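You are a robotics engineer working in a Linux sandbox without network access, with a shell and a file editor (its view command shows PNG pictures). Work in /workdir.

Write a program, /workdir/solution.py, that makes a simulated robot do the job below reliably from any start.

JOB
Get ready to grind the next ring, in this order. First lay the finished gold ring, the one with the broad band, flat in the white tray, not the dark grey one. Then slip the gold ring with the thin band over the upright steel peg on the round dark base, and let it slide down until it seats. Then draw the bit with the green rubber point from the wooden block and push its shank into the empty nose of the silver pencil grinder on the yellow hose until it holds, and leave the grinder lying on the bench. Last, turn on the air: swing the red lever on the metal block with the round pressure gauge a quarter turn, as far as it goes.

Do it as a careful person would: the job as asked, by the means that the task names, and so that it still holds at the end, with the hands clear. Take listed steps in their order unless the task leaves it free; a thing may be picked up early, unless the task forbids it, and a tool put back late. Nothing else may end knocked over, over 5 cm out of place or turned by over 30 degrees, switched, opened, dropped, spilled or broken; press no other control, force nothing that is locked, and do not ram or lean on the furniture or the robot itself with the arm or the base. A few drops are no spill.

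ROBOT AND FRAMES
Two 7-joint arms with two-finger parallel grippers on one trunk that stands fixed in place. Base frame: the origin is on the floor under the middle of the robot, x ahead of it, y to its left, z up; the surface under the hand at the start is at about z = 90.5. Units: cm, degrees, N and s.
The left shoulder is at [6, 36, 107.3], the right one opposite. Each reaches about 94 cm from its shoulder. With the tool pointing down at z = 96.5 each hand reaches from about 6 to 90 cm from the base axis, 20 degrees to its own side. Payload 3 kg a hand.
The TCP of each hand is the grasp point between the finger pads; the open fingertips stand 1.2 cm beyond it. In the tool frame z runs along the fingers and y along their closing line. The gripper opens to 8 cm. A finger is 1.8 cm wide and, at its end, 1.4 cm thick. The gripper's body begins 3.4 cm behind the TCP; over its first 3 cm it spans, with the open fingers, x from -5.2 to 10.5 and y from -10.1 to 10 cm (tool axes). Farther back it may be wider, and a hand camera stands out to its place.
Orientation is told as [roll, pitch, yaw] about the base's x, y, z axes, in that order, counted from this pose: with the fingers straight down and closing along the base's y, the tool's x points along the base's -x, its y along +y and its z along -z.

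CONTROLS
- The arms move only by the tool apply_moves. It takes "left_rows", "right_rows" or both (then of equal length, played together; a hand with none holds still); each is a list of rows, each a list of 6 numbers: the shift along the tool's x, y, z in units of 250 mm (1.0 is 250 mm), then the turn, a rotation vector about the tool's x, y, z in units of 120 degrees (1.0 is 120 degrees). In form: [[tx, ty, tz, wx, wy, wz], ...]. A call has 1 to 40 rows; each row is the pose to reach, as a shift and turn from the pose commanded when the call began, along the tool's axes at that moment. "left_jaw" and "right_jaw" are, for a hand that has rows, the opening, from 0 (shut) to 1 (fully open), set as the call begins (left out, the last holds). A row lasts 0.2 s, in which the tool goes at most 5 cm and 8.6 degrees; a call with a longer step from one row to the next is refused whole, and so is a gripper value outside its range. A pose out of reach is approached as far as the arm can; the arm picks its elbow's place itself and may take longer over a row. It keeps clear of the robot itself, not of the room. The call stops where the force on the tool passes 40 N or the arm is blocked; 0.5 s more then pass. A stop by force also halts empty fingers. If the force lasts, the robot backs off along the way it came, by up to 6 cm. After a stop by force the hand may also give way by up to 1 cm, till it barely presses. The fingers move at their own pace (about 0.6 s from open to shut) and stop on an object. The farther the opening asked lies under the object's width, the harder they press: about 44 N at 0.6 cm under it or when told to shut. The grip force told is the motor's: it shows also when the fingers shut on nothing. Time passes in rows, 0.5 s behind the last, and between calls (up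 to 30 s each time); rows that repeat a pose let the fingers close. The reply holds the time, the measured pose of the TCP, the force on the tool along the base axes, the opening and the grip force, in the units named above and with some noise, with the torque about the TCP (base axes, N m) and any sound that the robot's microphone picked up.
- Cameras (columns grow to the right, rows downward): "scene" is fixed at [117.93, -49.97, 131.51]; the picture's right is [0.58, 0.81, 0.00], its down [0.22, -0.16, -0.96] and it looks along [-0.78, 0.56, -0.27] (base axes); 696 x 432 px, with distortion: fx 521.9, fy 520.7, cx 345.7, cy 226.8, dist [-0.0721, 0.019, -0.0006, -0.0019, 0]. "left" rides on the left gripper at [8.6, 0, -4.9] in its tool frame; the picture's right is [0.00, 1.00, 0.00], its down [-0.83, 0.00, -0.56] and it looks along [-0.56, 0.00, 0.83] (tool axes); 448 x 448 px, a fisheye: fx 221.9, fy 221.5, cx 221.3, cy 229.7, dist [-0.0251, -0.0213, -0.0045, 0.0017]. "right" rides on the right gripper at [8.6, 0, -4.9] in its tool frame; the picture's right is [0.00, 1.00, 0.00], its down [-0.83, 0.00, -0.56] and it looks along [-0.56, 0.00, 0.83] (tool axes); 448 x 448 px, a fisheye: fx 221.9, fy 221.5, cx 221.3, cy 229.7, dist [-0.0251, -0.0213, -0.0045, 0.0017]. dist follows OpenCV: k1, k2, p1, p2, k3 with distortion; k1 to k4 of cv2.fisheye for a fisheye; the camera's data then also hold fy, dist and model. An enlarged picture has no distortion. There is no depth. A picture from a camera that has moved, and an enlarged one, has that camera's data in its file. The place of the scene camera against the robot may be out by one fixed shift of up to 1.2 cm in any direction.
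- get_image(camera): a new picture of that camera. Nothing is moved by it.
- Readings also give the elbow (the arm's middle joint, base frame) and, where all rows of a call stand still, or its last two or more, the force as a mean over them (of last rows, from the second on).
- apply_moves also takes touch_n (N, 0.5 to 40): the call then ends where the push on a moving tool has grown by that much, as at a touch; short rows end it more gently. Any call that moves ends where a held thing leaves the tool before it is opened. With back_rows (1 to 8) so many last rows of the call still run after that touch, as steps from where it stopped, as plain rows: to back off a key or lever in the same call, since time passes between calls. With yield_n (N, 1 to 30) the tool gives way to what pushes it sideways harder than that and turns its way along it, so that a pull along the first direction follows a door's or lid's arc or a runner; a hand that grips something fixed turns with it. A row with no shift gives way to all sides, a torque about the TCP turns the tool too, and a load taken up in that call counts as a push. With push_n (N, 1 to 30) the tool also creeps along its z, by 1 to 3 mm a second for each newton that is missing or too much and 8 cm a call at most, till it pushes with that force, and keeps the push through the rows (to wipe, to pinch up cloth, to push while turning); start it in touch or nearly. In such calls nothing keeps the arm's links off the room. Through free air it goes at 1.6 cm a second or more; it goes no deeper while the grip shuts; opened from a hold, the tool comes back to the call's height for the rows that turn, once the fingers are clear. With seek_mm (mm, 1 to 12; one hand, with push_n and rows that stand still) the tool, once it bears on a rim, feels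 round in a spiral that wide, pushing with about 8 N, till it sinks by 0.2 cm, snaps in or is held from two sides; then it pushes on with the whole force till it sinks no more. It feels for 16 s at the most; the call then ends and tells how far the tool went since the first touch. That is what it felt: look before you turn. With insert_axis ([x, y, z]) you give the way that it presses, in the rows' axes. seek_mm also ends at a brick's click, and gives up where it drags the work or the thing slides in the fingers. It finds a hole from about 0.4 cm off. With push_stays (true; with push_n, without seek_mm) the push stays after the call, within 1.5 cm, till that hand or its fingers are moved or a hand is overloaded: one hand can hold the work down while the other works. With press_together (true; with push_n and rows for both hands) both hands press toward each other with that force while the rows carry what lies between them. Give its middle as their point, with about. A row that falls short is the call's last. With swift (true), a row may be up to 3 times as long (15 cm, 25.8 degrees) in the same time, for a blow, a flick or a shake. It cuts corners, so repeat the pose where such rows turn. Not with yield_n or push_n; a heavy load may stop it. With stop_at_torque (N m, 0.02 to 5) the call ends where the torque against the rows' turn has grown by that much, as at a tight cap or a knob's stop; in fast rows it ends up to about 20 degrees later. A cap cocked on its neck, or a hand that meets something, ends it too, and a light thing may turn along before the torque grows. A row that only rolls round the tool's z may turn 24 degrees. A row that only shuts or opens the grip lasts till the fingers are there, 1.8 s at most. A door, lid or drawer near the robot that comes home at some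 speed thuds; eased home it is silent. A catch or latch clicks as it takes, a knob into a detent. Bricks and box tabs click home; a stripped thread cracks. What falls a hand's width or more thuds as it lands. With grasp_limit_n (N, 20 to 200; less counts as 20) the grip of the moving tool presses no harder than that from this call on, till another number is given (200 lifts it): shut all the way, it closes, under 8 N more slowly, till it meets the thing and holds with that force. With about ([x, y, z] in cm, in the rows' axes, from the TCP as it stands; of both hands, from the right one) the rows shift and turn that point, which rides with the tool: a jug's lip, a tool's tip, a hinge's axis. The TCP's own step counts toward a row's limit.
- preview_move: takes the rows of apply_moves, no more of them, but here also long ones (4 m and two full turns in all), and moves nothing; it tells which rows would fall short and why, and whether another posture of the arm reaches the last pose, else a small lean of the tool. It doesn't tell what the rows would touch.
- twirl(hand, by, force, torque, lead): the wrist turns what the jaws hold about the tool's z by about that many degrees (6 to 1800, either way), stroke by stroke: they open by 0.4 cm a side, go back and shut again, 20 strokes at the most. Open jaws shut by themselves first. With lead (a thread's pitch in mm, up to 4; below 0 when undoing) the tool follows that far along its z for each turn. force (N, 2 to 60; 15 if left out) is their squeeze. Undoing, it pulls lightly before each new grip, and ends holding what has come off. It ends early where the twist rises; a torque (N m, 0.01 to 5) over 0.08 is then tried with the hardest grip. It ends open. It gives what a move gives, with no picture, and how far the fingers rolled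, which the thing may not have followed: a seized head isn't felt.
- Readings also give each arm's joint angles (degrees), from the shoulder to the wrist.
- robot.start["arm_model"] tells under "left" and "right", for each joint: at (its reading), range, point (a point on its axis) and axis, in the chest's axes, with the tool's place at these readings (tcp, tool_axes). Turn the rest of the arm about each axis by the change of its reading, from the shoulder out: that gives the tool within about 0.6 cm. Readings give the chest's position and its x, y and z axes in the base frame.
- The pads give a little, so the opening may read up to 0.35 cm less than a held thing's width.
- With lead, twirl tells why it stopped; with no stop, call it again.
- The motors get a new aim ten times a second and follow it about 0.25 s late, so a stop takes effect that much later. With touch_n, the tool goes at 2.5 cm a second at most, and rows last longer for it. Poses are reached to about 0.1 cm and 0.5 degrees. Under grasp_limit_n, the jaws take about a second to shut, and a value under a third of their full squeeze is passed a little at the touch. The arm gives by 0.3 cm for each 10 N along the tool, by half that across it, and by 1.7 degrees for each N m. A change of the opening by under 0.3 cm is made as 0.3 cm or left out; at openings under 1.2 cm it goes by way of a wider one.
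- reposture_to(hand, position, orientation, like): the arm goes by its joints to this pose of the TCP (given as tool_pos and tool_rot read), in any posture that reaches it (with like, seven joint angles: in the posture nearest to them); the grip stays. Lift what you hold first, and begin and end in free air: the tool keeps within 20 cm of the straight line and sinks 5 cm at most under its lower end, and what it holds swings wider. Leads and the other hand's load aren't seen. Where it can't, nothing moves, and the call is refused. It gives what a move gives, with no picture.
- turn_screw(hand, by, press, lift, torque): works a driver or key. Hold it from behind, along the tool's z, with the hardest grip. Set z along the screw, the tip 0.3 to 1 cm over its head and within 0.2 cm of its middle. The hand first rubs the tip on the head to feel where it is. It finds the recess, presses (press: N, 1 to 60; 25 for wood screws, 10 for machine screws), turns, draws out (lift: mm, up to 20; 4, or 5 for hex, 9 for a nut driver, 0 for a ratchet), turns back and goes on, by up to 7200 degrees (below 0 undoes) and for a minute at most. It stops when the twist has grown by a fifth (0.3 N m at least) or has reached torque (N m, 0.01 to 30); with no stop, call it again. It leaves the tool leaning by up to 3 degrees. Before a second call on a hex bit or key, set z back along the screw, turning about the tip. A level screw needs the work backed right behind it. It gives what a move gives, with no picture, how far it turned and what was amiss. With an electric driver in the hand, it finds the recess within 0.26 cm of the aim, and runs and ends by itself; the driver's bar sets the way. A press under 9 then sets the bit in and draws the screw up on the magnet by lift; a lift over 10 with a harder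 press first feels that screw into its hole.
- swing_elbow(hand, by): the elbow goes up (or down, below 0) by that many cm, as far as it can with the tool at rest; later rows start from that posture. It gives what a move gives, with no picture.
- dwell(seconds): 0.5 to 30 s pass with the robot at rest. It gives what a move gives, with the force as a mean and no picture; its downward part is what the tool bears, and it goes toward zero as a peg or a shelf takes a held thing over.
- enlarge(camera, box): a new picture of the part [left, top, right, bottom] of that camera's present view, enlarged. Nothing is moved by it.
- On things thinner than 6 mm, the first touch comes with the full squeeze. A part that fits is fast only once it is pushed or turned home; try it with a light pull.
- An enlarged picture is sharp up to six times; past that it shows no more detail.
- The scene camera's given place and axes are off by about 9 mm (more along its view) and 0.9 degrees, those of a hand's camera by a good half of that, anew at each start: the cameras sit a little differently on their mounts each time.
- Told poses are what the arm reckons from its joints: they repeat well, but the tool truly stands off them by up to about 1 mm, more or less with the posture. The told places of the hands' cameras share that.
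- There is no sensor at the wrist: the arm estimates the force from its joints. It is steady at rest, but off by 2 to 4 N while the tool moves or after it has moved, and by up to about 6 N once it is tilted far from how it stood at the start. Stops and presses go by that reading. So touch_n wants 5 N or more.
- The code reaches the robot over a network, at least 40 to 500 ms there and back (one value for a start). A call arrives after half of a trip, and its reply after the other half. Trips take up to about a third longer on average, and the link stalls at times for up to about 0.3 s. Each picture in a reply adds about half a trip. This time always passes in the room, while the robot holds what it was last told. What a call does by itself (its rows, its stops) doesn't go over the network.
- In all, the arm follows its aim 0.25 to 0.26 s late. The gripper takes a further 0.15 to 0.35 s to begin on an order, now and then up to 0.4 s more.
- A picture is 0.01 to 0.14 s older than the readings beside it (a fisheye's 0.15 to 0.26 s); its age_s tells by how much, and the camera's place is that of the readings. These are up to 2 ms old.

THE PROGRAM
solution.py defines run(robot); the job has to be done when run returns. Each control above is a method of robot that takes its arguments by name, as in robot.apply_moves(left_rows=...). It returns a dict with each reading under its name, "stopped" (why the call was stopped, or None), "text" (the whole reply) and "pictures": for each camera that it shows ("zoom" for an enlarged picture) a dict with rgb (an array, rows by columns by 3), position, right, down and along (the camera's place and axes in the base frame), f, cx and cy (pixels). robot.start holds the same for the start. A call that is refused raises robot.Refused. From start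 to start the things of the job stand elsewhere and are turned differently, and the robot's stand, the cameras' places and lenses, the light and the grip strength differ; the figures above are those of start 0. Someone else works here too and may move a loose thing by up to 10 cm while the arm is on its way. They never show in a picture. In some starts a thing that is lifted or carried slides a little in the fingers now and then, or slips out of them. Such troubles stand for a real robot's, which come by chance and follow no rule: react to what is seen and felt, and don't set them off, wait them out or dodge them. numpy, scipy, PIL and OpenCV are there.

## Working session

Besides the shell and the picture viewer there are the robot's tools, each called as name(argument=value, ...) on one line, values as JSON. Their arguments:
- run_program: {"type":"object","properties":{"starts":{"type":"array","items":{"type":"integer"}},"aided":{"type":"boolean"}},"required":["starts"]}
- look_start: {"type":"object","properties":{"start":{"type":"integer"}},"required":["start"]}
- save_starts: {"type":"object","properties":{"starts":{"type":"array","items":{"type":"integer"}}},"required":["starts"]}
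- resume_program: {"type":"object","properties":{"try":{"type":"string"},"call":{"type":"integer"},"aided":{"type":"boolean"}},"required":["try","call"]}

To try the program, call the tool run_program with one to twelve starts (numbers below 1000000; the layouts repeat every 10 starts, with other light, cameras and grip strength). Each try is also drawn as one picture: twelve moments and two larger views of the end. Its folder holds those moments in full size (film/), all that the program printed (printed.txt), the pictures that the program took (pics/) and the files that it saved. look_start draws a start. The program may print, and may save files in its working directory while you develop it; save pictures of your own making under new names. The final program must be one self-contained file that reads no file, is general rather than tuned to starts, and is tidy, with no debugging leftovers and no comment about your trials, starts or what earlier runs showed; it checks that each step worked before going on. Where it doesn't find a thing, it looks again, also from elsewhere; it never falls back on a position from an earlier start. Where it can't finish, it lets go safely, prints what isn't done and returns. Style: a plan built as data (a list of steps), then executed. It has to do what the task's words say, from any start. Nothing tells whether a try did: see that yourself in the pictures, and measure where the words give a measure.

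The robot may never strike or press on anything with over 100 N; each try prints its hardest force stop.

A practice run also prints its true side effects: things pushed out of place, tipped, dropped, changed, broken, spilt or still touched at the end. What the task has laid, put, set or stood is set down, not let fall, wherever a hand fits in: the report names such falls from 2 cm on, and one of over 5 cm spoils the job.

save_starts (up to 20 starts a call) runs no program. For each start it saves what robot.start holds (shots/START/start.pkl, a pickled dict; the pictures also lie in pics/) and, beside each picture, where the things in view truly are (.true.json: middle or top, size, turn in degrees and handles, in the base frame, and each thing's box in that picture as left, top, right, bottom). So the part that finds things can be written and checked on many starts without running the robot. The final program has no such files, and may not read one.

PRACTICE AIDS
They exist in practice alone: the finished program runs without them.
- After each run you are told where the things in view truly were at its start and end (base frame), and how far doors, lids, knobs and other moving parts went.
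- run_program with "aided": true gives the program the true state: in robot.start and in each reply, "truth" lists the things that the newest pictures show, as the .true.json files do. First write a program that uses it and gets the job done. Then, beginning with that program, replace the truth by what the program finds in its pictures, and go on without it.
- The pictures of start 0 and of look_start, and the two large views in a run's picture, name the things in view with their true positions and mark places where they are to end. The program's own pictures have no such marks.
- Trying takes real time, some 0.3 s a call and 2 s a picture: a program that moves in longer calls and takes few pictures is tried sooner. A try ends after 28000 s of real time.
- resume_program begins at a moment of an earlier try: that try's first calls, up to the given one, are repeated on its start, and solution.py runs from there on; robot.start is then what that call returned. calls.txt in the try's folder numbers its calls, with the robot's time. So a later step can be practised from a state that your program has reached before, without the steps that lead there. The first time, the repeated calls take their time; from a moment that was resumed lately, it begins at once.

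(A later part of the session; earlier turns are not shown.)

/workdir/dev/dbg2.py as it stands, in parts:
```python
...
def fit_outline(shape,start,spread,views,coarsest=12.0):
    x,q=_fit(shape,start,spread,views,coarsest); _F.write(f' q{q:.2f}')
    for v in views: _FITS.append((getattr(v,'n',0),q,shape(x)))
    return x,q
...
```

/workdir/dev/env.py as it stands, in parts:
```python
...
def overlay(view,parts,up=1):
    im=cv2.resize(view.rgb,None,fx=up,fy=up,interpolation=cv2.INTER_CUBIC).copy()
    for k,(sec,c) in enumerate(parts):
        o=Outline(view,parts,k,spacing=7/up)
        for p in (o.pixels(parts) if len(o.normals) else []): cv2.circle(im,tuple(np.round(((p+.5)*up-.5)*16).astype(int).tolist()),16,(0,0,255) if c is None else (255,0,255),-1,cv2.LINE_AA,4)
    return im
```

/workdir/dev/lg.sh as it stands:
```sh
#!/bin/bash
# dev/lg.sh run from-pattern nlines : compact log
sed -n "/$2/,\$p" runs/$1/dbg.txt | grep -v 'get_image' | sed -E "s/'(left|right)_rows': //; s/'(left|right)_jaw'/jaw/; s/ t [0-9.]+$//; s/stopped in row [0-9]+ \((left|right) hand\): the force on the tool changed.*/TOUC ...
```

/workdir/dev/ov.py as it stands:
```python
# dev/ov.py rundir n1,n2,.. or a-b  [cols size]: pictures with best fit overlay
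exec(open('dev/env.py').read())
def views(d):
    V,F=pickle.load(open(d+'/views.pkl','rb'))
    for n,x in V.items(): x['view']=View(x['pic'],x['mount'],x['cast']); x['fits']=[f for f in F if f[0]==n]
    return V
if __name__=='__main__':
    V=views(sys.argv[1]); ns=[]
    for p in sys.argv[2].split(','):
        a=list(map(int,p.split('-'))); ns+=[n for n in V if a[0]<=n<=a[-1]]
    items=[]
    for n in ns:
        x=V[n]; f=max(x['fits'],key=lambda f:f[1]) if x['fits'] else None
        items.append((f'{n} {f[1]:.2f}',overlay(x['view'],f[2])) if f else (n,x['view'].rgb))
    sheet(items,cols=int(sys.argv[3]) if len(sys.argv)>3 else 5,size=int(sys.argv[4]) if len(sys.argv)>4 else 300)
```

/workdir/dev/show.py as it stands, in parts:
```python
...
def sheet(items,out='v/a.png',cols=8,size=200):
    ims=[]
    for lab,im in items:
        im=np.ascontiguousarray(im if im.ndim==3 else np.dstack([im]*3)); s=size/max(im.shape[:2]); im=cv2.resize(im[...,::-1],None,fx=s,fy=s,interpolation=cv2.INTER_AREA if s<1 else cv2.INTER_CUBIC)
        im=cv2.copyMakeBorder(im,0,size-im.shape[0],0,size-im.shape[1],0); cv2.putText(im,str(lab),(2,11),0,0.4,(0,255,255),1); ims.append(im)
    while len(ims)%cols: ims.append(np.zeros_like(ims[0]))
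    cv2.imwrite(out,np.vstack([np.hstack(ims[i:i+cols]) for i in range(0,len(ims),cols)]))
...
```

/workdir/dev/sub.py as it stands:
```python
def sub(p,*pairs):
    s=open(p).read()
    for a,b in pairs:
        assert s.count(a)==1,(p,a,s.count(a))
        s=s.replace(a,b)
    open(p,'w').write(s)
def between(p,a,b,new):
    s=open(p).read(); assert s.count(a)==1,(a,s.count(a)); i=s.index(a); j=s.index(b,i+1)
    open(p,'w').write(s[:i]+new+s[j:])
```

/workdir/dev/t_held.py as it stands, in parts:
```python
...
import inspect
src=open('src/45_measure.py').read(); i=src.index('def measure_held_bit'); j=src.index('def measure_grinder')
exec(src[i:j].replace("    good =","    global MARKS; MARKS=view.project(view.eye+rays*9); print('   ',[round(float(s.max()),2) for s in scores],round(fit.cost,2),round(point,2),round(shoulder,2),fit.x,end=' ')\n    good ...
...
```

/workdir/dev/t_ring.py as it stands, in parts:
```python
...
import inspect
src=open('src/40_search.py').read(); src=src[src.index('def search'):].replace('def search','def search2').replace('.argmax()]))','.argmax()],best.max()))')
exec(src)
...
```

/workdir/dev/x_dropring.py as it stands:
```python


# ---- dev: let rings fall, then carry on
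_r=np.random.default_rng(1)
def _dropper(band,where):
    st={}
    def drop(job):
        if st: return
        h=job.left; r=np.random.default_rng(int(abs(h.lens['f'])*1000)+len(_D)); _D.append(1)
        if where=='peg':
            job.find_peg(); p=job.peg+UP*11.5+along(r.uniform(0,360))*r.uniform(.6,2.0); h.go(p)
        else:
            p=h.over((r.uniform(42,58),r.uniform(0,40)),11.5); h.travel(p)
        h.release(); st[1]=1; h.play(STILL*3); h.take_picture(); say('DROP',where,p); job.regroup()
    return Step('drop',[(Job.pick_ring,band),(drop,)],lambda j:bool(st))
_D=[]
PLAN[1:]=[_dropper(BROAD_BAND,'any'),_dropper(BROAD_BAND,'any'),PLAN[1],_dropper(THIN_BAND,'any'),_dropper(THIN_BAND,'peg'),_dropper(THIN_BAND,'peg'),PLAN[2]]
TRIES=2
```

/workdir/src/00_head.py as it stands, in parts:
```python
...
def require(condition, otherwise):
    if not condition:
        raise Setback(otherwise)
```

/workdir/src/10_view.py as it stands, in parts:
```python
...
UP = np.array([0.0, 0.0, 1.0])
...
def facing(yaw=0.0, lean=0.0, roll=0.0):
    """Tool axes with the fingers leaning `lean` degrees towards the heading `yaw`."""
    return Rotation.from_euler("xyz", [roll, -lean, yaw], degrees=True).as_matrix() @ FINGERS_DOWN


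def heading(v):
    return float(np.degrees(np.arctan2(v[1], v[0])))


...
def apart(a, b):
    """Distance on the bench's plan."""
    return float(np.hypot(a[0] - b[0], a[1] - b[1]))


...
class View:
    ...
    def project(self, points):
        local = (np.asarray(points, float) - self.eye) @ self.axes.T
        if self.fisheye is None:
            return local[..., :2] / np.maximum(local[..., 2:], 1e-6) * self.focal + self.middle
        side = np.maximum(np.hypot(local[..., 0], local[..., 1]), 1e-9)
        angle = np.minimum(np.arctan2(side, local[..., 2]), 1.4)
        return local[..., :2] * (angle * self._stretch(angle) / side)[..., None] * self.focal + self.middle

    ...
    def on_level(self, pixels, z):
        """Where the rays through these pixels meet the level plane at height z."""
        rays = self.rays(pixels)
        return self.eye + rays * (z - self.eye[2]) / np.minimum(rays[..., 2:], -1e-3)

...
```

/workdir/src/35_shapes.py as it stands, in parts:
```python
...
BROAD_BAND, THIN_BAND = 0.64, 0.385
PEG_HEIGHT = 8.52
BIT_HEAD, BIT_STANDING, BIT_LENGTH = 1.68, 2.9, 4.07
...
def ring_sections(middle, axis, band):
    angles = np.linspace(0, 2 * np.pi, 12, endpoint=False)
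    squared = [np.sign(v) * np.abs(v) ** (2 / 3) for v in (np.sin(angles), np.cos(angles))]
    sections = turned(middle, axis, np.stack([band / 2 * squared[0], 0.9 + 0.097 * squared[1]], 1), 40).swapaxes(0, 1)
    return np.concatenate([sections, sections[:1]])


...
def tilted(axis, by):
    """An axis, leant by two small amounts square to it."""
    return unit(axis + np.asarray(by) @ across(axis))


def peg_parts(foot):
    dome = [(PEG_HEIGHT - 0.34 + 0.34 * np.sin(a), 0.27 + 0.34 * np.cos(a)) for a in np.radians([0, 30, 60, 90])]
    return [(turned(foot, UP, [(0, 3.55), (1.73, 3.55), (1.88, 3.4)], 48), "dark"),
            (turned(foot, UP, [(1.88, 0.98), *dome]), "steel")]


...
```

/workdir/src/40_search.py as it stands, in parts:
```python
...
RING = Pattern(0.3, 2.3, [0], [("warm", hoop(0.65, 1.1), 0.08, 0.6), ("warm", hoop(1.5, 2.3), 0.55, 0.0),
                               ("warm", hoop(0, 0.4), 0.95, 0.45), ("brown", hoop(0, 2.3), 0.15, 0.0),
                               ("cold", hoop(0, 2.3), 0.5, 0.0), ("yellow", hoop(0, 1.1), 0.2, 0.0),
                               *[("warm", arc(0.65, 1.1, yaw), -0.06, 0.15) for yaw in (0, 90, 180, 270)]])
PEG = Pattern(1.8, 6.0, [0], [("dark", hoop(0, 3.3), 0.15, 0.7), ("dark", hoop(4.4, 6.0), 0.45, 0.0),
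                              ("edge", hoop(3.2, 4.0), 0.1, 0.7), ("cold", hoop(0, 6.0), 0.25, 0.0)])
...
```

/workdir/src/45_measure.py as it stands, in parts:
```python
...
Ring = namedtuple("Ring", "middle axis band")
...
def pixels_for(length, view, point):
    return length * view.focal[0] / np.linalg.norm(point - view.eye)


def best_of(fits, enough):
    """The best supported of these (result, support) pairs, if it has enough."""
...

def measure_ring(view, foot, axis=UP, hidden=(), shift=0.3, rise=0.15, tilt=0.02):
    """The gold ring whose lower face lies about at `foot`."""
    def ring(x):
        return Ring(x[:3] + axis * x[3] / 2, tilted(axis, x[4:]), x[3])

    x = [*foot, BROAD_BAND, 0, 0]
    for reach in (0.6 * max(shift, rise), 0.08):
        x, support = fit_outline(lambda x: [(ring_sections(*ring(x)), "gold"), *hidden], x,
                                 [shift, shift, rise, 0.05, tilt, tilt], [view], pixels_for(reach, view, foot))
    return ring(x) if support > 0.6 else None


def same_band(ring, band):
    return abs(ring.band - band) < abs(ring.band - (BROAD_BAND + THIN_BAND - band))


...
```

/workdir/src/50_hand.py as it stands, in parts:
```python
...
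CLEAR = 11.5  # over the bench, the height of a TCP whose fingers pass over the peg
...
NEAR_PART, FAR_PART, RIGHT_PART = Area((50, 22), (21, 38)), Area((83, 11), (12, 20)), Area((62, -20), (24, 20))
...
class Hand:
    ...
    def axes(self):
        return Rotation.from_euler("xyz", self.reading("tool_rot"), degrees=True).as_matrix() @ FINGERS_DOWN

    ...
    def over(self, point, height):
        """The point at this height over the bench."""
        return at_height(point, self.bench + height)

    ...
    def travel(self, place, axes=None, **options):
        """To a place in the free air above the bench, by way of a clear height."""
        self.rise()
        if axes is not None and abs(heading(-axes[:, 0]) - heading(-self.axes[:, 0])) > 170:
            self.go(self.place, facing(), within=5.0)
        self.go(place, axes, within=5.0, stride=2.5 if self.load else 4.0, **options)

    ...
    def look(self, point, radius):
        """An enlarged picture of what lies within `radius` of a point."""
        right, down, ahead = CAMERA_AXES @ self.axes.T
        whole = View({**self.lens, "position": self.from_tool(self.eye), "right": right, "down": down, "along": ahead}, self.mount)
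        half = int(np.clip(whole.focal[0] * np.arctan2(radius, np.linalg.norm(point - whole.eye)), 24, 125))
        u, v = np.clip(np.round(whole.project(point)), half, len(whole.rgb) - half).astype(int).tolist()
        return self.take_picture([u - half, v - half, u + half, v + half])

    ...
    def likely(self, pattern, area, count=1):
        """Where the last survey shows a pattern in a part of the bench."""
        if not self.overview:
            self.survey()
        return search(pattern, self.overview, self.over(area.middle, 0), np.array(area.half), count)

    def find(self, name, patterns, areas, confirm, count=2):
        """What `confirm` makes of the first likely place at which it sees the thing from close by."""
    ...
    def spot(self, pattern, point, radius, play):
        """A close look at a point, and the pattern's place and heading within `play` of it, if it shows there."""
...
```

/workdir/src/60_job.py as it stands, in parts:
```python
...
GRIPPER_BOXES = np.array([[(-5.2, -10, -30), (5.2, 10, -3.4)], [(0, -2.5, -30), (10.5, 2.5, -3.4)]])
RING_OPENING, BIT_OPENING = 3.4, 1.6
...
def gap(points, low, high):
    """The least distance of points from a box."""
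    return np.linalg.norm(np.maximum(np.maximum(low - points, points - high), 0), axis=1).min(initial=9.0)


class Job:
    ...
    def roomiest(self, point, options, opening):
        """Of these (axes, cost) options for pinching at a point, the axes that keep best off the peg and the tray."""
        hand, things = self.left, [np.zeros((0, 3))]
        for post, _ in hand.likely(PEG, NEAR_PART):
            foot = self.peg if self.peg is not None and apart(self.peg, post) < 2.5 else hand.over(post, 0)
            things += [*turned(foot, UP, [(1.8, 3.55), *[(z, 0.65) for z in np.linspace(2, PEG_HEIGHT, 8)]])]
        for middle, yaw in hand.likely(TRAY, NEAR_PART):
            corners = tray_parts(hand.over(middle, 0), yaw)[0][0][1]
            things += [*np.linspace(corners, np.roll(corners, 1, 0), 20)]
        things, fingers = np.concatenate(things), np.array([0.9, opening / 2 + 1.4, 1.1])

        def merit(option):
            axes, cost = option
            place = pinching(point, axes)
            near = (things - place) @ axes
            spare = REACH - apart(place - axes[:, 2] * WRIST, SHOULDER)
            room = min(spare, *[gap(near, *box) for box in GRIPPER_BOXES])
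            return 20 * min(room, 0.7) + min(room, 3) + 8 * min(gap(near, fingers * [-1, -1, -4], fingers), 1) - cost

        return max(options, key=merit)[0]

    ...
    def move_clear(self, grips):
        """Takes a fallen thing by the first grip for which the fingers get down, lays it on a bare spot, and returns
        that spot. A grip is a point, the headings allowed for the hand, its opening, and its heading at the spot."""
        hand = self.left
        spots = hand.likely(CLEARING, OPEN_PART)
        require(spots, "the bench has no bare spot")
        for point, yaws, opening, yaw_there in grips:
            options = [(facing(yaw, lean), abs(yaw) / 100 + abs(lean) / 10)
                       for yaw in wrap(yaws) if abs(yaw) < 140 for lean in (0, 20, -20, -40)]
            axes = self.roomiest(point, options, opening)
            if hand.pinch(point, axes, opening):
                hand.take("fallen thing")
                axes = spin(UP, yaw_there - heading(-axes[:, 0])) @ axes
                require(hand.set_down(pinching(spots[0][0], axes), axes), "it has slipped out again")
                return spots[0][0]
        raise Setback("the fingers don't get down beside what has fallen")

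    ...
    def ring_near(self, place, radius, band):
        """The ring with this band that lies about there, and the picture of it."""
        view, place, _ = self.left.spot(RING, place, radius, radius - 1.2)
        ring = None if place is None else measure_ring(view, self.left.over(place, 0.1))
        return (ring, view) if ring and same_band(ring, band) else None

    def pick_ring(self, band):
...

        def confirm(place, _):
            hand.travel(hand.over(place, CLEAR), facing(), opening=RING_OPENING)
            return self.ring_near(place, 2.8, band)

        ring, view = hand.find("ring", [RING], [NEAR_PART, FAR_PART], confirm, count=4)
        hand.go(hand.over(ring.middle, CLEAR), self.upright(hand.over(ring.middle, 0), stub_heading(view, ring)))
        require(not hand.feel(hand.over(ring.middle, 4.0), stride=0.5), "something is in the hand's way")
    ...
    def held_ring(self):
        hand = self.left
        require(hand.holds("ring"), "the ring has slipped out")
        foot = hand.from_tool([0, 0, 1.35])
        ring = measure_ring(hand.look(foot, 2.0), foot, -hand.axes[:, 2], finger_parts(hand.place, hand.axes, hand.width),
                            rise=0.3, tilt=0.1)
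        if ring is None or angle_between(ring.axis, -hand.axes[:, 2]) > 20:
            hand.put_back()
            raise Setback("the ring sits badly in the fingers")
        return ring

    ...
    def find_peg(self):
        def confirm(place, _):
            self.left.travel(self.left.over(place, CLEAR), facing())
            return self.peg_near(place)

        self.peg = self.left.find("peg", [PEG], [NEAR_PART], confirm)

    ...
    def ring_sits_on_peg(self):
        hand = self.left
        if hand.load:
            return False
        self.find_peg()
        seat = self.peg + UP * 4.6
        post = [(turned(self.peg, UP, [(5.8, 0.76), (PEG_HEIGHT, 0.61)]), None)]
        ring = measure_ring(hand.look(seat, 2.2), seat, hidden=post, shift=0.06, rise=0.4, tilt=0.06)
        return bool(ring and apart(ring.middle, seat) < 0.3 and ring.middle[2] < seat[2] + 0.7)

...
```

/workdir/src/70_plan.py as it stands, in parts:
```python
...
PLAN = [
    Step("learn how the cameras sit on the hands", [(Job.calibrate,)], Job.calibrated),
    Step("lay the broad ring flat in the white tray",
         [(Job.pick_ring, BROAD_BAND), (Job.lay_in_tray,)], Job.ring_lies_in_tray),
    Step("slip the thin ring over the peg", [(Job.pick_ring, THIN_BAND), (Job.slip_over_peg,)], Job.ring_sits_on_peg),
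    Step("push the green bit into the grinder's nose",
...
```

run_program(starts=[43,44,45], aided=true)

```text
start 43: the program ran to its end; ended at 340 s after 220 calls; force stops 0; side effects: rough ring2 was dropped, not set down; picture: runs/020_start43/film.png
truly, at the start (base frame, cm): broad cast ring middle [43.7, 10.6, 90.8], turned -29.0 degrees; white ring tray top [43.1, 42.1, 90.8], turned 48.0 degrees; rough ring middle [52.9, 9.2, 90.7], turned -98.0 degrees; steel ring peg top [55.0, 22.5, 94.4], turned -154.0 degrees; pencil air grinder middle [62.5, -0.2, 91.5], turned 80.0 degrees; red air cock middle [69.0, -23.8, 96.7], turned to 0.0 degrees (shut 0.0, open 90.0); wooden ring stick middle [66.8, 36.0, 91.6], turned 94.0 degrees; steel ring peg middle [55.0, 22.5, 94.7], turned -154.0 degrees; cotton polishing mop middle [71.0, -40.6, 102.0], turned to 0.0 degrees (shut 0.0, open 360.0); red rouge bar middle [75.0, 29.0, 91.6], turned 100.0 degrees; white ring tray middle [43.1, 42.1, 91.3], turned 48.0 degrees; white felt bob middle [81.0, 20.0, 93.5], turned 90.0 degrees; yellow grinder hose middle [71.2, -11.8, 91.8]; yellow polishing cloth middle [75.2, 50.2, 90.6], its own corners [[84.0, 41.8, 90.6], [83.6, 58.5, 90.7], [66.9, 58.3, 90.8], [67.2, 41.7, 90.6]], 100% lying open; blow gun trigger middle [67.2, 8.7, 91.4], turned to -0.0 degrees (shut 0.0, open 14.0); green rubber point middle [81.1, 14.1, 93.6], turned 90.0 degrees
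truly, at the end (base frame, cm): broad cast ring middle [43.0, 42.1, 91.2], turned -29.0 degrees; white ring tray top [43.1, 42.2, 90.8], turned 48.0 degrees; rough ring middle [56.8, 21.9, 92.5], turned -168.0 degrees; steel ring peg top [55.0, 22.5, 94.4], turned -154.0 degrees; pencil air grinder middle [62.5, -0.2, 91.5], turned 80.0 degrees; red air cock middle [69.0, -23.8, 96.7], turned to 0.0 degrees (shut 0.0, open 90.0); steel ring peg middle [55.0, 22.5, 94.7], turned -154.0 degrees; white ring tray middle [43.1, 42.2, 91.3], turned 48.0 degrees; wooden ring stick middle [66.8, 36.0, 91.6], turned 94.0 degrees; red rouge bar middle [75.0, 29.0, 91.6], turned 100.0 degrees; vice jaw middle [38.2, -52.0, 97.5], slid to -0.0 (shut 0.0, open 8.0); yellow polishing cloth middle [75.2, 50.2, 90.6], its own corners [[84.0, 41.8, 90.6], [83.6, 58.5, 90.7], [66.9, 58.3, 90.8], [67.2, 41.7, 90.6]], 100% lying open; blow gun trigger middle [67.2, 8.7, 91.4], turned to -0.0 degrees (shut 0.0, open 14.0); vice screw bar middle [30.7, -52.0, 95.1], turned to -0.0 degrees (shut 0.0, open 200.0); white felt bob middle [81.0, 20.0, 93.5], turned 90.0 degrees; cotton polishing mop middle [71.0, -40.6, 102.0], turned to 0.0 degrees (shut 0.0, open 360.0)
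truly, parts that move: red air cock turns from 0 (shut) to 90 (open) degrees: 0 at the start, 0 to 0 on the way, 0 at the end; cotton polishing mop turns from 0 (shut) to 360 (open) degrees: 0 at the start, 0 to 0 on the way, 0 at the end; blow gun trigger turns from 0 (shut) to 14 (open) degrees: -0 at the start, -0 to -0 on the way, -0 at the end; vice jaw slides from 0 (shut) to 80 (open) mm: -0 at the start, -0 to -0 on the way, -0 at the end; vice screw bar turns from 0 (shut) to 200 (open) degrees: -0 at the start, -0 to -0 on the way, -0 at the end; knurled throttle collar turns from 0 (shut) to 90 (open) degrees: 0 at the start, 0 to 0 on the way, 0 at the end; press ram slides from 0 (shut) to 42 (open) mm: 0 at the start, 0 to 0 on the way, 0 at the end; bench scale tare button slides from 0 (shut) to 2 (open) mm: -0 at the start, -0 to -0 on the way, -0 at the end
Setback while trying to drop: the left hand can't reach [ 83.  12. 102.]
Setback while trying to drop: the left hand can't reach [ 84.  12. 102.]
Not done: drop; slip the thin ring over the peg

start 44: the program ran to its end; ended at 390 s after 243 calls; force stops 0; side effects: rough ring2 was dropped, not set down; picture: runs/020_start44/film.png
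truly, at the start (base frame, cm): broad cast ring middle [48.1, 15.8, 90.8], turned -10.0 degrees; white ring tray top [51.1, 47.1, 90.8], turned -98.0 degrees; rough ring middle [41.5, 20.6, 90.7], turned -155.0 degrees; steel ring peg top [48.7, -8.0, 94.4], turned 92.0 degrees; pencil air grinder middle [62.5, -10.2, 91.5], turned 80.0 degrees; red air cock middle [69.0, -33.8, 96.7], turned to 0.0 degrees (shut 0.0, open 90.0); wooden ring stick middle [66.8, 26.0, 91.6], turned 94.0 degrees; steel ring peg middle [48.7, -8.0, 94.7], turned 92.0 degrees
truly, at the end (base frame, cm): broad cast ring middle [51.0, 47.2, 91.2], turned 2.0 degrees; white ring tray top [51.1, 47.1, 90.8], turned -98.0 degrees; rough ring middle [51.0, -8.7, 92.5], turned -162.0 degrees; steel ring peg top [48.7, -8.0, 94.4], turned 92.0 degrees; pencil air grinder middle [62.5, -10.2, 91.5], turned 80.0 degrees; red air cock middle [69.0, -33.8, 96.7], turned to 0.0 degrees (shut 0.0, open 90.0); white ring tray middle [51.1, 47.1, 91.3], turned -98.0 degrees; wooden ring stick middle [66.8, 26.0, 91.6], turned 94.0 degrees; yellow polishing cloth middle [75.2, 40.2, 90.6], its own corners [[84.0, 31.8, 90.6], [83.6, 48.5, 90.7], [66.9, 48.3, 90.8], [67.2, 31.7, 90.6]], 100% lying open; red rouge bar middle [75.0, 19.0, 91.6], turned 100.0 degrees; steel ring peg middle [48.7, -8.0, 94.7], turned 92.0 degrees; vice jaw middle [38.2, -62.0, 97.5], slid to -0.0 (shut 0.0, open 8.0); knurled throttle collar middle [60.2, -10.1, 91.4], turned to 0.0 degrees (shut 0.0, open 90.0); cotton polishing mop middle [71.0, -50.6, 102.0], turned to 0.0 degrees (shut 0.0, open 360.0); white felt bob middle [81.0, 10.0, 93.5], turned 90.0 degrees; yellow grinder hose middle [71.2, -21.8, 91.8]
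truly, parts that move: red air cock turns from 0 (shut) to 90 (open) degrees: 0 at the start, 0 to 0 on the way, 0 at the end; vice jaw slides from 0 (shut) to 80 (open) mm: -0 at the start, -0 to -0 on the way, -0 at the end; cotton polishing mop turns from 0 (shut) to 360 (open) degrees: 0 at the start, 0 to 0 on the way, 0 at the end; knurled throttle collar turns from 0 (shut) to 90 (open) degrees: 0 at the start, 0 to 0 on the way, 0 at the end; vice screw bar turns from 0 (shut) to 200 (open) degrees: -0 at the start, -0 to -0 on the way, -0 at the end; blow gun trigger turns from 0 (shut) to 14 (open) degrees: -0 at the start, -0 to -0 on the way, -0 at the end; press ram slides from 0 (shut) to 42 (open) mm: 0 at the start, 0 to 0 on the way, 0 at the end; press lever turns from 0 (shut) to 110 (open) degrees: -0 at the start, -0 to -0 on the way, -0 at the end
Setback while trying to drop: the left hand can't reach [ 83.   2. 102.]
Setback while trying to drop: the left hand can't reach [ 83.   2. 102.]
Not done: drop; slip the thin ring over the peg

start 45: the program ran to its end; ended at 195 s after 126 calls; force stops 1, the hardest at 40 N; side effects: none; picture: runs/020_start45/film.png
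truly, at the start (base frame, cm): broad cast ring middle [57.8, 10.7, 90.8], turned 71.0 degrees; white ring tray top [47.9, 37.8, 90.8], turned 155.0 degrees; rough ring middle [48.5, 21.5, 90.7], turned 154.0 degrees; steel ring peg top [45.6, 8.4, 94.4], turned 77.0 degrees; pencil air grinder middle [62.5, -5.2, 91.5], turned 80.0 degrees; red air cock middle [69.0, -28.7, 96.7], turned to 0.0 degrees (shut 0.0, open 90.0); cotton polishing mop middle [71.0, -45.5, 102.0], turned to 0.0 degrees (shut 0.0, open 360.0); yellow grinder hose middle [71.3, -16.8, 91.8]; knurled throttle collar middle [60.2, -5.1, 91.4], turned to 0.0 degrees (shut 0.0, open 90.0); blue blow gun hose middle [76.8, -4.8, 91.0]; wooden ring stick middle [66.8, 31.0, 91.6], turned 94.0 degrees; white ring tray middle [47.9, 37.8, 91.3], turned 155.0 degrees; blow gun trigger middle [67.2, 3.7, 91.4], turned to -0.0 degrees (shut 0.0, open 14.0); steel ring peg middle [45.6, 8.4, 94.7], turned 77.0 degrees; blue blow gun middle [69.6, 6.5, 91.4], turned 90.0 degrees; red rouge bar middle [75.0, 24.0, 91.6], turned 100.0 degrees
truly, at the end (base frame, cm): broad cast ring middle [44.0, 11.2, 92.6], turned 70.0 degrees; white ring tray top [47.9, 37.8, 90.8], turned 155.0 degrees; rough ring middle [48.5, 21.5, 90.7], turned 154.0 degrees; steel ring peg top [45.6, 8.4, 94.4], turned 77.0 degrees; pencil air grinder middle [62.5, -5.2, 91.5], turned 80.0 degrees; red air cock middle [69.0, -28.7, 96.7], turned to 0.0 degrees (shut 0.0, open 90.0); white ring tray middle [47.9, 37.8, 91.3], turned 155.0 degrees; wooden ring stick middle [66.8, 31.0, 91.6], turned 94.0 degrees; red rouge bar middle [75.0, 24.0, 91.6], turned 100.0 degrees; steel ring peg middle [45.6, 8.4, 94.7], turned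 77.0 degrees; yellow polishing cloth middle [75.2, 45.3, 90.6], its own corners [[84.0, 36.8, 90.6], [83.6, 53.6, 90.7], [66.9, 53.4, 90.8], [67.2, 36.7, 90.6]], 100% lying open; vice jaw middle [38.2, -57.0, 97.5], slid to -0.0 (shut 0.0, open 8.0); cotton polishing mop middle [71.0, -45.5, 102.0], turned to 0.0 degrees (shut 0.0, open 360.0); white felt bob middle [81.0, 15.0, 93.5], turned 90.0 degrees; blow gun trigger middle [67.2, 3.7, 91.4], turned to -0.0 degrees (shut 0.0, open 14.0); vice screw bar middle [30.7, -57.0, 95.1], turned to -0.0 degrees (shut 0.0, open 200.0)
truly, parts that move: red air cock turns from 0 (shut) to 90 (open) degrees: 0 at the start, 0 to 0 on the way, 0 at the end; cotton polishing mop turns from 0 (shut) to 360 (open) degrees: 0 at the start, 0 to 0 on the way, 0 at the end; knurled throttle collar turns from 0 (shut) to 90 (open) degrees: 0 at the start, 0 to 0 on the way, 0 at the end; blow gun trigger turns from 0 (shut) to 14 (open) degrees: -0 at the start, -0 to -0 on the way, -0 at the end; vice jaw slides from 0 (shut) to 80 (open) mm: -0 at the start, -0 to -0 on the way, -0 at the end; vice screw bar turns from 0 (shut) to 200 (open) degrees: -0 at the start, -0 to -0 on the way, -0 at the end; press ram slides from 0 (shut) to 42 (open) mm: 0 at the start, 0 to 0 on the way, 0 at the end; bench scale tare button slides from 0 (shut) to 2 (open) mm: -0 at the start, -0 to -0 on the way, -0 at the end
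Setback while trying to lay the broad ring flat in the white tray: something is in the hand's way
Setback while trying to lay the broad ring flat in the white tray: something is in the hand's way
Not done: lay the broad ring flat in the white tray; drop; drop; drop; slip the thin ring over the peg
```

```bash
cd /workdir && for s in 43 44 45; do echo == $s; grep -n 'DROP' runs/020_start$s/dbg.txt; done; dev/lg.sh 020_start43 'DROP peg' 45 170; echo; dev/lg.sh 020_start45 'DROP' 200 170 | grep -B22 -m1 '!!!'
```

```text
== 43
80:DROP any [ 54.83  14.37 101.97]
126:DROP any [ 44.13  10.97 101.97]
222:DROP any [ 57.35   3.01 101.97]
272:DROP peg [ 56.81  22.03 101.91]
== 44
86:DROP any [ 54.83  14.37 101.96]
126:DROP any [ 44.13  10.97 101.96]
221:DROP any [ 57.35   3.01 101.96]
272:DROP peg [ 50.5   -8.55 102.02]
== 45
88:DROP any [ 54.83  14.37 102.02]
129:DROP any [ 44.13  10.97 102.02]
DROP peg [ 56.81  22.03 101.91]
173 L {9} [48.01, 50.04, 113.91] [-0.4, 9.9, -0.2] F[-0.4, 1.0, 1.1] w3.24  
175 L {8} [48.02, 26.0, 113.88] [0.1, 9.9, 0.0] F[-0.8, 0.5, 0.4] w3.24  
177 L {7} [48.07, 4.0, 114.04] [0.1, 9.9, 0.0] F[-0.4, 1.8, 1.9] w3.24  
179 L {8} [71.98, 14.08, 113.79] [0.1, -4.5, -0.1] F[0.1, 2.2, 0.6] w3.24  
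181 L {9} [67.88, 41.99, 114.01] [-0.1, -5.0, 0.1] F[-0.4, 1.6, 1.4] w3.24  
    search (([42.9  42.06 90.77] 0) ([56.58 22.5  90.77] 0) ([68.22 25.38 90.77] 0) ([38.1  -2.7  90.77] 0))
183 L {8, jaw: 0.42} [42.93, 41.96, 101.84] [-0.1, -0.5, -0.1] F[-1.5, 1.9, 0.7] w3.24  
184 enlarge l
    search (([42.96 42.24 90.77] 0))
 q0.98 q0.99    measure_ring ([42.83 42.12 91.18] [0.01 0.02 1.  ] 0.63)
185 L {7, jaw: 0.42} [56.66, 22.54, 101.85] [0.1, 0.4, 0.3] F[-0.7, 3.0, 2.1] w3.24  
186 enlarge l
    search (([57.96 21.84 90.77] 0))
 q0.41 q0.40    measure_ring None
187 L {4, jaw: 0.42} [68.29, 25.36, 101.98] [0.2, 0.1, 0.2] F[-0.9, 0.5, 1.1] w3.24  
188 enlarge l
    search (([68.04 25.92 90.77] 0))
 q0.07 q0.08    measure_ring None
189 L {12, jaw: 0.42} [37.82, -2.54, 101.99] [-0.3, -0.4, -0.2] F[-0.5, 2.0, 0.7] w3.24  
190 enlarge l
    search ()
    search (([83.82 20.98 90.77] 0) ([83.22 12.22 90.77] 0))
191 L {14, jaw: 0.42} [83.51, 20.69, 101.84] [0.1, 0.1, 0.0] F[-0.6, 1.0, 1.0] w3.24  
192 enlarge l
    search (([82.32 21.88 90.77] 0))
 q0.10 q0.10    measure_ring None
193 L {4, jaw: 0.42} [83.35, 19.85, 101.8] [0.1, 0.1, 0.0] F[-0.4, 1.6, 1.6] w3.24  
!!! the left hand can't reach [ 83.  12. 102.]
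194 L {14} [40.01, 41.04, 116.99] [-0.2, 10.0, -0.3] F[-0.6, 0.3, 1.4] w3.24  
196 L {8} [40.1, 16.94, 116.99] [0.1, 10.1, 0.3] F[-0.1, 1.5, 2.4] w3.24  
198 L {7} [39.97, -4.92, 116.98] [0.0, 10.1, -0.1] F[-0.8, 2.0, 1.0] w3.24  
200 L {8} [63.99, 5.02, 117.0] [-0.1, -5.2, 0.0] F[-0.4, 1.0, 1.4] w3.24  
202 L {9} [60.02, 33.01, 117.15] [0.2, -5.2, -0.1] F[0.3, 0.6, 0.7] w3.24  
    search (([42.9  42.18 90.77] 0) ([57.3  21.3  90.77] 0) ([68.34 25.38 90.77] 0) ([37.98 -5.82 90.77] 0))
204 L {8, jaw: 0.42} [42.84, 42.16, 102.03] [0.2, 0.1, 0.2] F[-0.7, 1.3, 0.4] w3.24  
205 enlarge l
    search (([42.96 42.24 90.77] 0))
 q0.99 q0.99    measure_ring ([42.88 42.13 91.24] [0.01 0.   1.  ] 0.60)
206 L {8, jaw: 0.42} [57.26, 21.26, 102.06] [-0.2, 0.1, -0.2] F[-0.2, 0.7, 1.1] w3.24  
207 enlarge l
    search (([57.84 21.96 90.77] 0))
 q0.49 q0.49    measure_ring None
208 L {4, jaw: 0.42} [68.29, 25.41, 101.88] [-0.2, 0.2, -0.2] F[-1.5, 1.4, 0.5] w3.24  
209 enlarge l

      T broad cast ring [44.0, 11.2, 92.6] 0
89 L {9} [44.13, 10.96, 102.05] [0.0, 0.0, 69.9] F[-0.1, 0.6, -0.1] w3.18  
DROP any [ 44.13  10.97 102.02]
91 L {11} [39.88, 41.05, 116.86] [-0.3, 9.8, 0.3] F[-1.1, 1.1, 2.2] w3.18  
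93 L {8} [39.92, 16.95, 117.02] [0.1, 10.1, 0.1] F[0.8, -2.0, 1.5] w3.18  
95 L {7} [39.91, -5.02, 116.91] [0.1, 10.1, -0.3] F[0.0, 1.7, 1.5] w3.18  
97 L {8} [64.09, 5.11, 117.05] [0.0, -4.9, 0.3] F[0.1, 0.9, 0.0] w3.18  
99 L {9} [60.02, 32.96, 116.88] [0.0, -5.0, -0.2] F[0.2, -0.4, 1.4] w3.18  
    search (([48.54 21.42 90.82] 0) ([44.34 10.74 90.82] 0) ([68.46 20.82 90.82] 0))
101 L {7, jaw: 0.42} [48.59, 21.42, 102.12] [-0.1, -0.2, -0.2] F[0.7, 1.1, 1.3] w3.48  
102 enlarge l
    search (([48.6  21.36 90.82] 0))
 q0.98 q0.98    measure_ring ([48.49 21.47 90.93] [0.02 0.   1.  ] 0.33)
103 L {4, jaw: 0.42} [44.35, 10.71, 102.02] [0.1, -0.1, 0.0] F[-0.6, 0.9, -0.2] w3.48  
104 enlarge l
    search (([44.88 11.16 90.82] 0))
 q0.66 q0.72    measure_ring ([44.39 11.14 91.84] [0.01 0.06 1.  ] 0.66)
    stub_heading 72.00
    search (([45.    8.   92.32] 0))
    search (([47.75 38.25 91.72] -24))
105 L {10} [44.42, 11.15, 102.0] [0.0, 0.0, 60.1] F[-0.1, 0.1, 0.2] w3.48  
106 L {'touch_n': 8.0, 16} [44.41, 11.13, 95.51] [-0.1, 0.0, 60.0] F[-2.4, -0.5, 2.1] w3.48 TOUCH
!!! something is in the hand's way
```

```bash
cd /workdir && python3 - <<'EOF'
exec(open('dev/ov.py').read().split("if __name__")[0])
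items=[]
for d,lo in (('runs/020_start43',173),('runs/020_start44',173),('runs/020_start45',91)):
    V=views(d)
    for n,x in V.items():
        if n>lo and x['view'].fisheye is None and x['fits']:
            f=max(x['fits'],key=lambda f:f[1])
            if .3<f[1]<.9: items.append((f'{d[-2:]}.{n} {f[1]:.2f}',overlay(x['view'],f[2])))
sheet(items[:12],cols=6,size=240)
EOF
```

```text
(no output)
```

View /workdir/v/a.png

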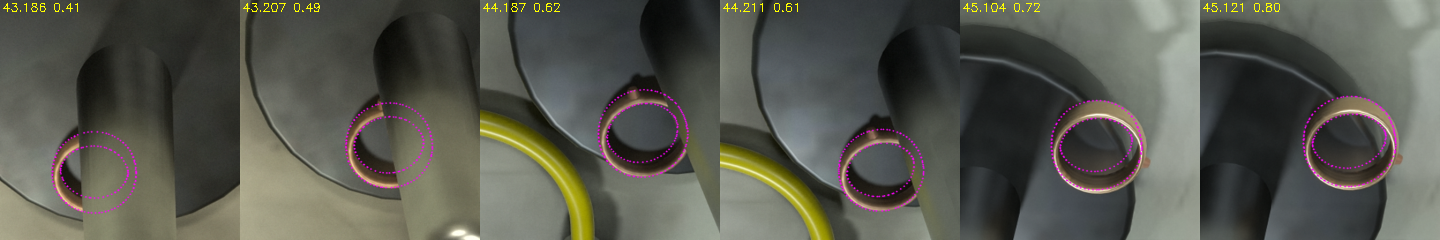

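```bash
cd /workdir && python3 - <<'EOF'
exec(open('dev/sub.py').read())
H='src/50_hand.py'; J='src/60_job.py'; S='src/40_search.py'; M='src/45_measure.py'
between(M,'def measure_ring(','def same_band','''def measure_ring(view, feet, axis=UP, hidden=(), shift=0.3, rise=0.15, tilt=0.02):
    """The gold ring whose lower face lies about at one of these places."""
    def ring(x):
        return Ring(x[:3] + axis * x[3] / 2, tilted(axis, x[4:]), x[3])

    def fit(foot):
        x = [*foot, BROAD_BAND, 0, 0]
        for reach in (0.6 * max(shift, rise), 0.08):
            x, support = fit_outline(lambda x: [(ring_sections(*ring(x)), "gold"), *hidden], x,
                                     [shift, shift, rise, 0.05, tilt, tilt], [view], pixels_for(reach, view, foot))
        return ring(x), support

    return best_of(map(fit, feet), 0.6)


''')
sub('src/35_shapes.py',('PEG_HEIGHT = 8.52','PEG_BASE, PEG_HEIGHT = 1.88, 8.52'),
('[(0, 3.55), (1.73, 3.55), (1.88, 3.4)]','[(0, 3.55), (PEG_BASE - 0.15, 3.55), (PEG_BASE, 3.4)]'),('[(1.88, 0.98), *dome]','[(PEG_BASE, 0.98), *dome]'))
sub(J,('[(1.8, 3.55), *[','[(PEG_BASE, 3.55), *['),
('''            room = min(spare, *[gap(near, *box) for box in GRIPPER_BOXES])
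''','''            over_bench = place[2] + axes[2] @ GRIPPER_BOXES[1, 1] - hand.bench
            room = min(spare, over_bench, *[gap(near, *box) for box in GRIPPER_BOXES])
'''),
('for lean in (0, 20, -20, -40)]','for lean in (0, 20, 30, -20, -40)]'),
('''        """The ring with this band that lies about there, and the picture of it."""
        view, place, _ = self.left.spot(RING, place, radius, radius - 1.2)
        ring = None if place is None else measure_ring(view, self.left.over(place, 0.1))
''','''        """The ring with this band that lies about there, on the bench or on the peg's base, and the picture of it."""
        view, place, _ = self.left.spot(RING, place, radius, radius - 1.2)
        if place is None:
            return None
        raised = view.on_level(view.project(place), place[2] + PEG_BASE)
        ring = measure_ring(view, [self.left.over(place, 0.1), self.left.over(raised, PEG_BASE)])
'''),
('''        def confirm(place, _):
            hand.travel(hand.over(place, CLEAR), facing(), opening=RING_OPENING)
            return self.ring_near(place, 2.8, band)

        ring, view = hand.find("ring", [RING], [NEAR_PART, FAR_PART], confirm, count=4)
''','''        def posts_near(place):
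            return [post for post, _ in hand.likely(PEG, NEAR_PART) if apart(post, place) < 6.8]

        def confirm(place, _=None):
            yaw = sum(np.clip(heading(post - place), -90, 90) for post in posts_near(place))
            hand.travel(hand.over(place, CLEAR), facing(yaw), opening=RING_OPENING)
            return self.ring_near(place, 2.8, band)

        ring, view = hand.find("ring", [RING], [NEAR_PART], confirm, count=4)
        if posts_near(ring.middle):
            self.find_peg()
            level = PEG_BASE if ring.middle[2] > hand.bench + 1.2 else 0
            seen = confirm(self.move_clear([(hand.over(ring.middle, level), np.arange(-135, 136, 15), 2.9, 0)]))
            require(seen, "the ring has rolled away")
            ring, view = seen
'''),
('measure_ring(hand.look(foot, 2.0), foot, -hand','measure_ring(hand.look(foot, 2.0), [foot], -hand'),
('measure_ring(hand.look(seat, 2.2), seat, hidden','measure_ring(hand.look(seat, 2.2), [seat], hidden'))
EOF
python3 - <<'EOF'
exec(open('/workdir/dev/sub.py').read())
sub('/workdir/dev/x_dropring.py',("int(abs(h.lens['f'])*1000)+len(_D)","int(abs(h.mount[0])*1e6)+len(_D)"),
("r.uniform(.6,2.0)","r.uniform(.8,4.5)"),
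("PLAN[1:]=[_dropper(BROAD_BAND,'any'),_dropper(BROAD_BAND,'any'),PLAN[1],_dropper(THIN_BAND,'any'),_dropper(THIN_BAND,'peg'),_dropper(THIN_BAND,'peg'),PLAN[2]]",
 "PLAN[1:]=[_dropper(BROAD_BAND,'peg'),PLAN[1],_dropper(THIN_BAND,'peg'),_dropper(THIN_BAND,'peg'),_dropper(THIN_BAND,'peg'),PLAN[2]]"))
EOF
dev/build.sh dev/x_dropring.py
```

```text
1518 solution.py
```

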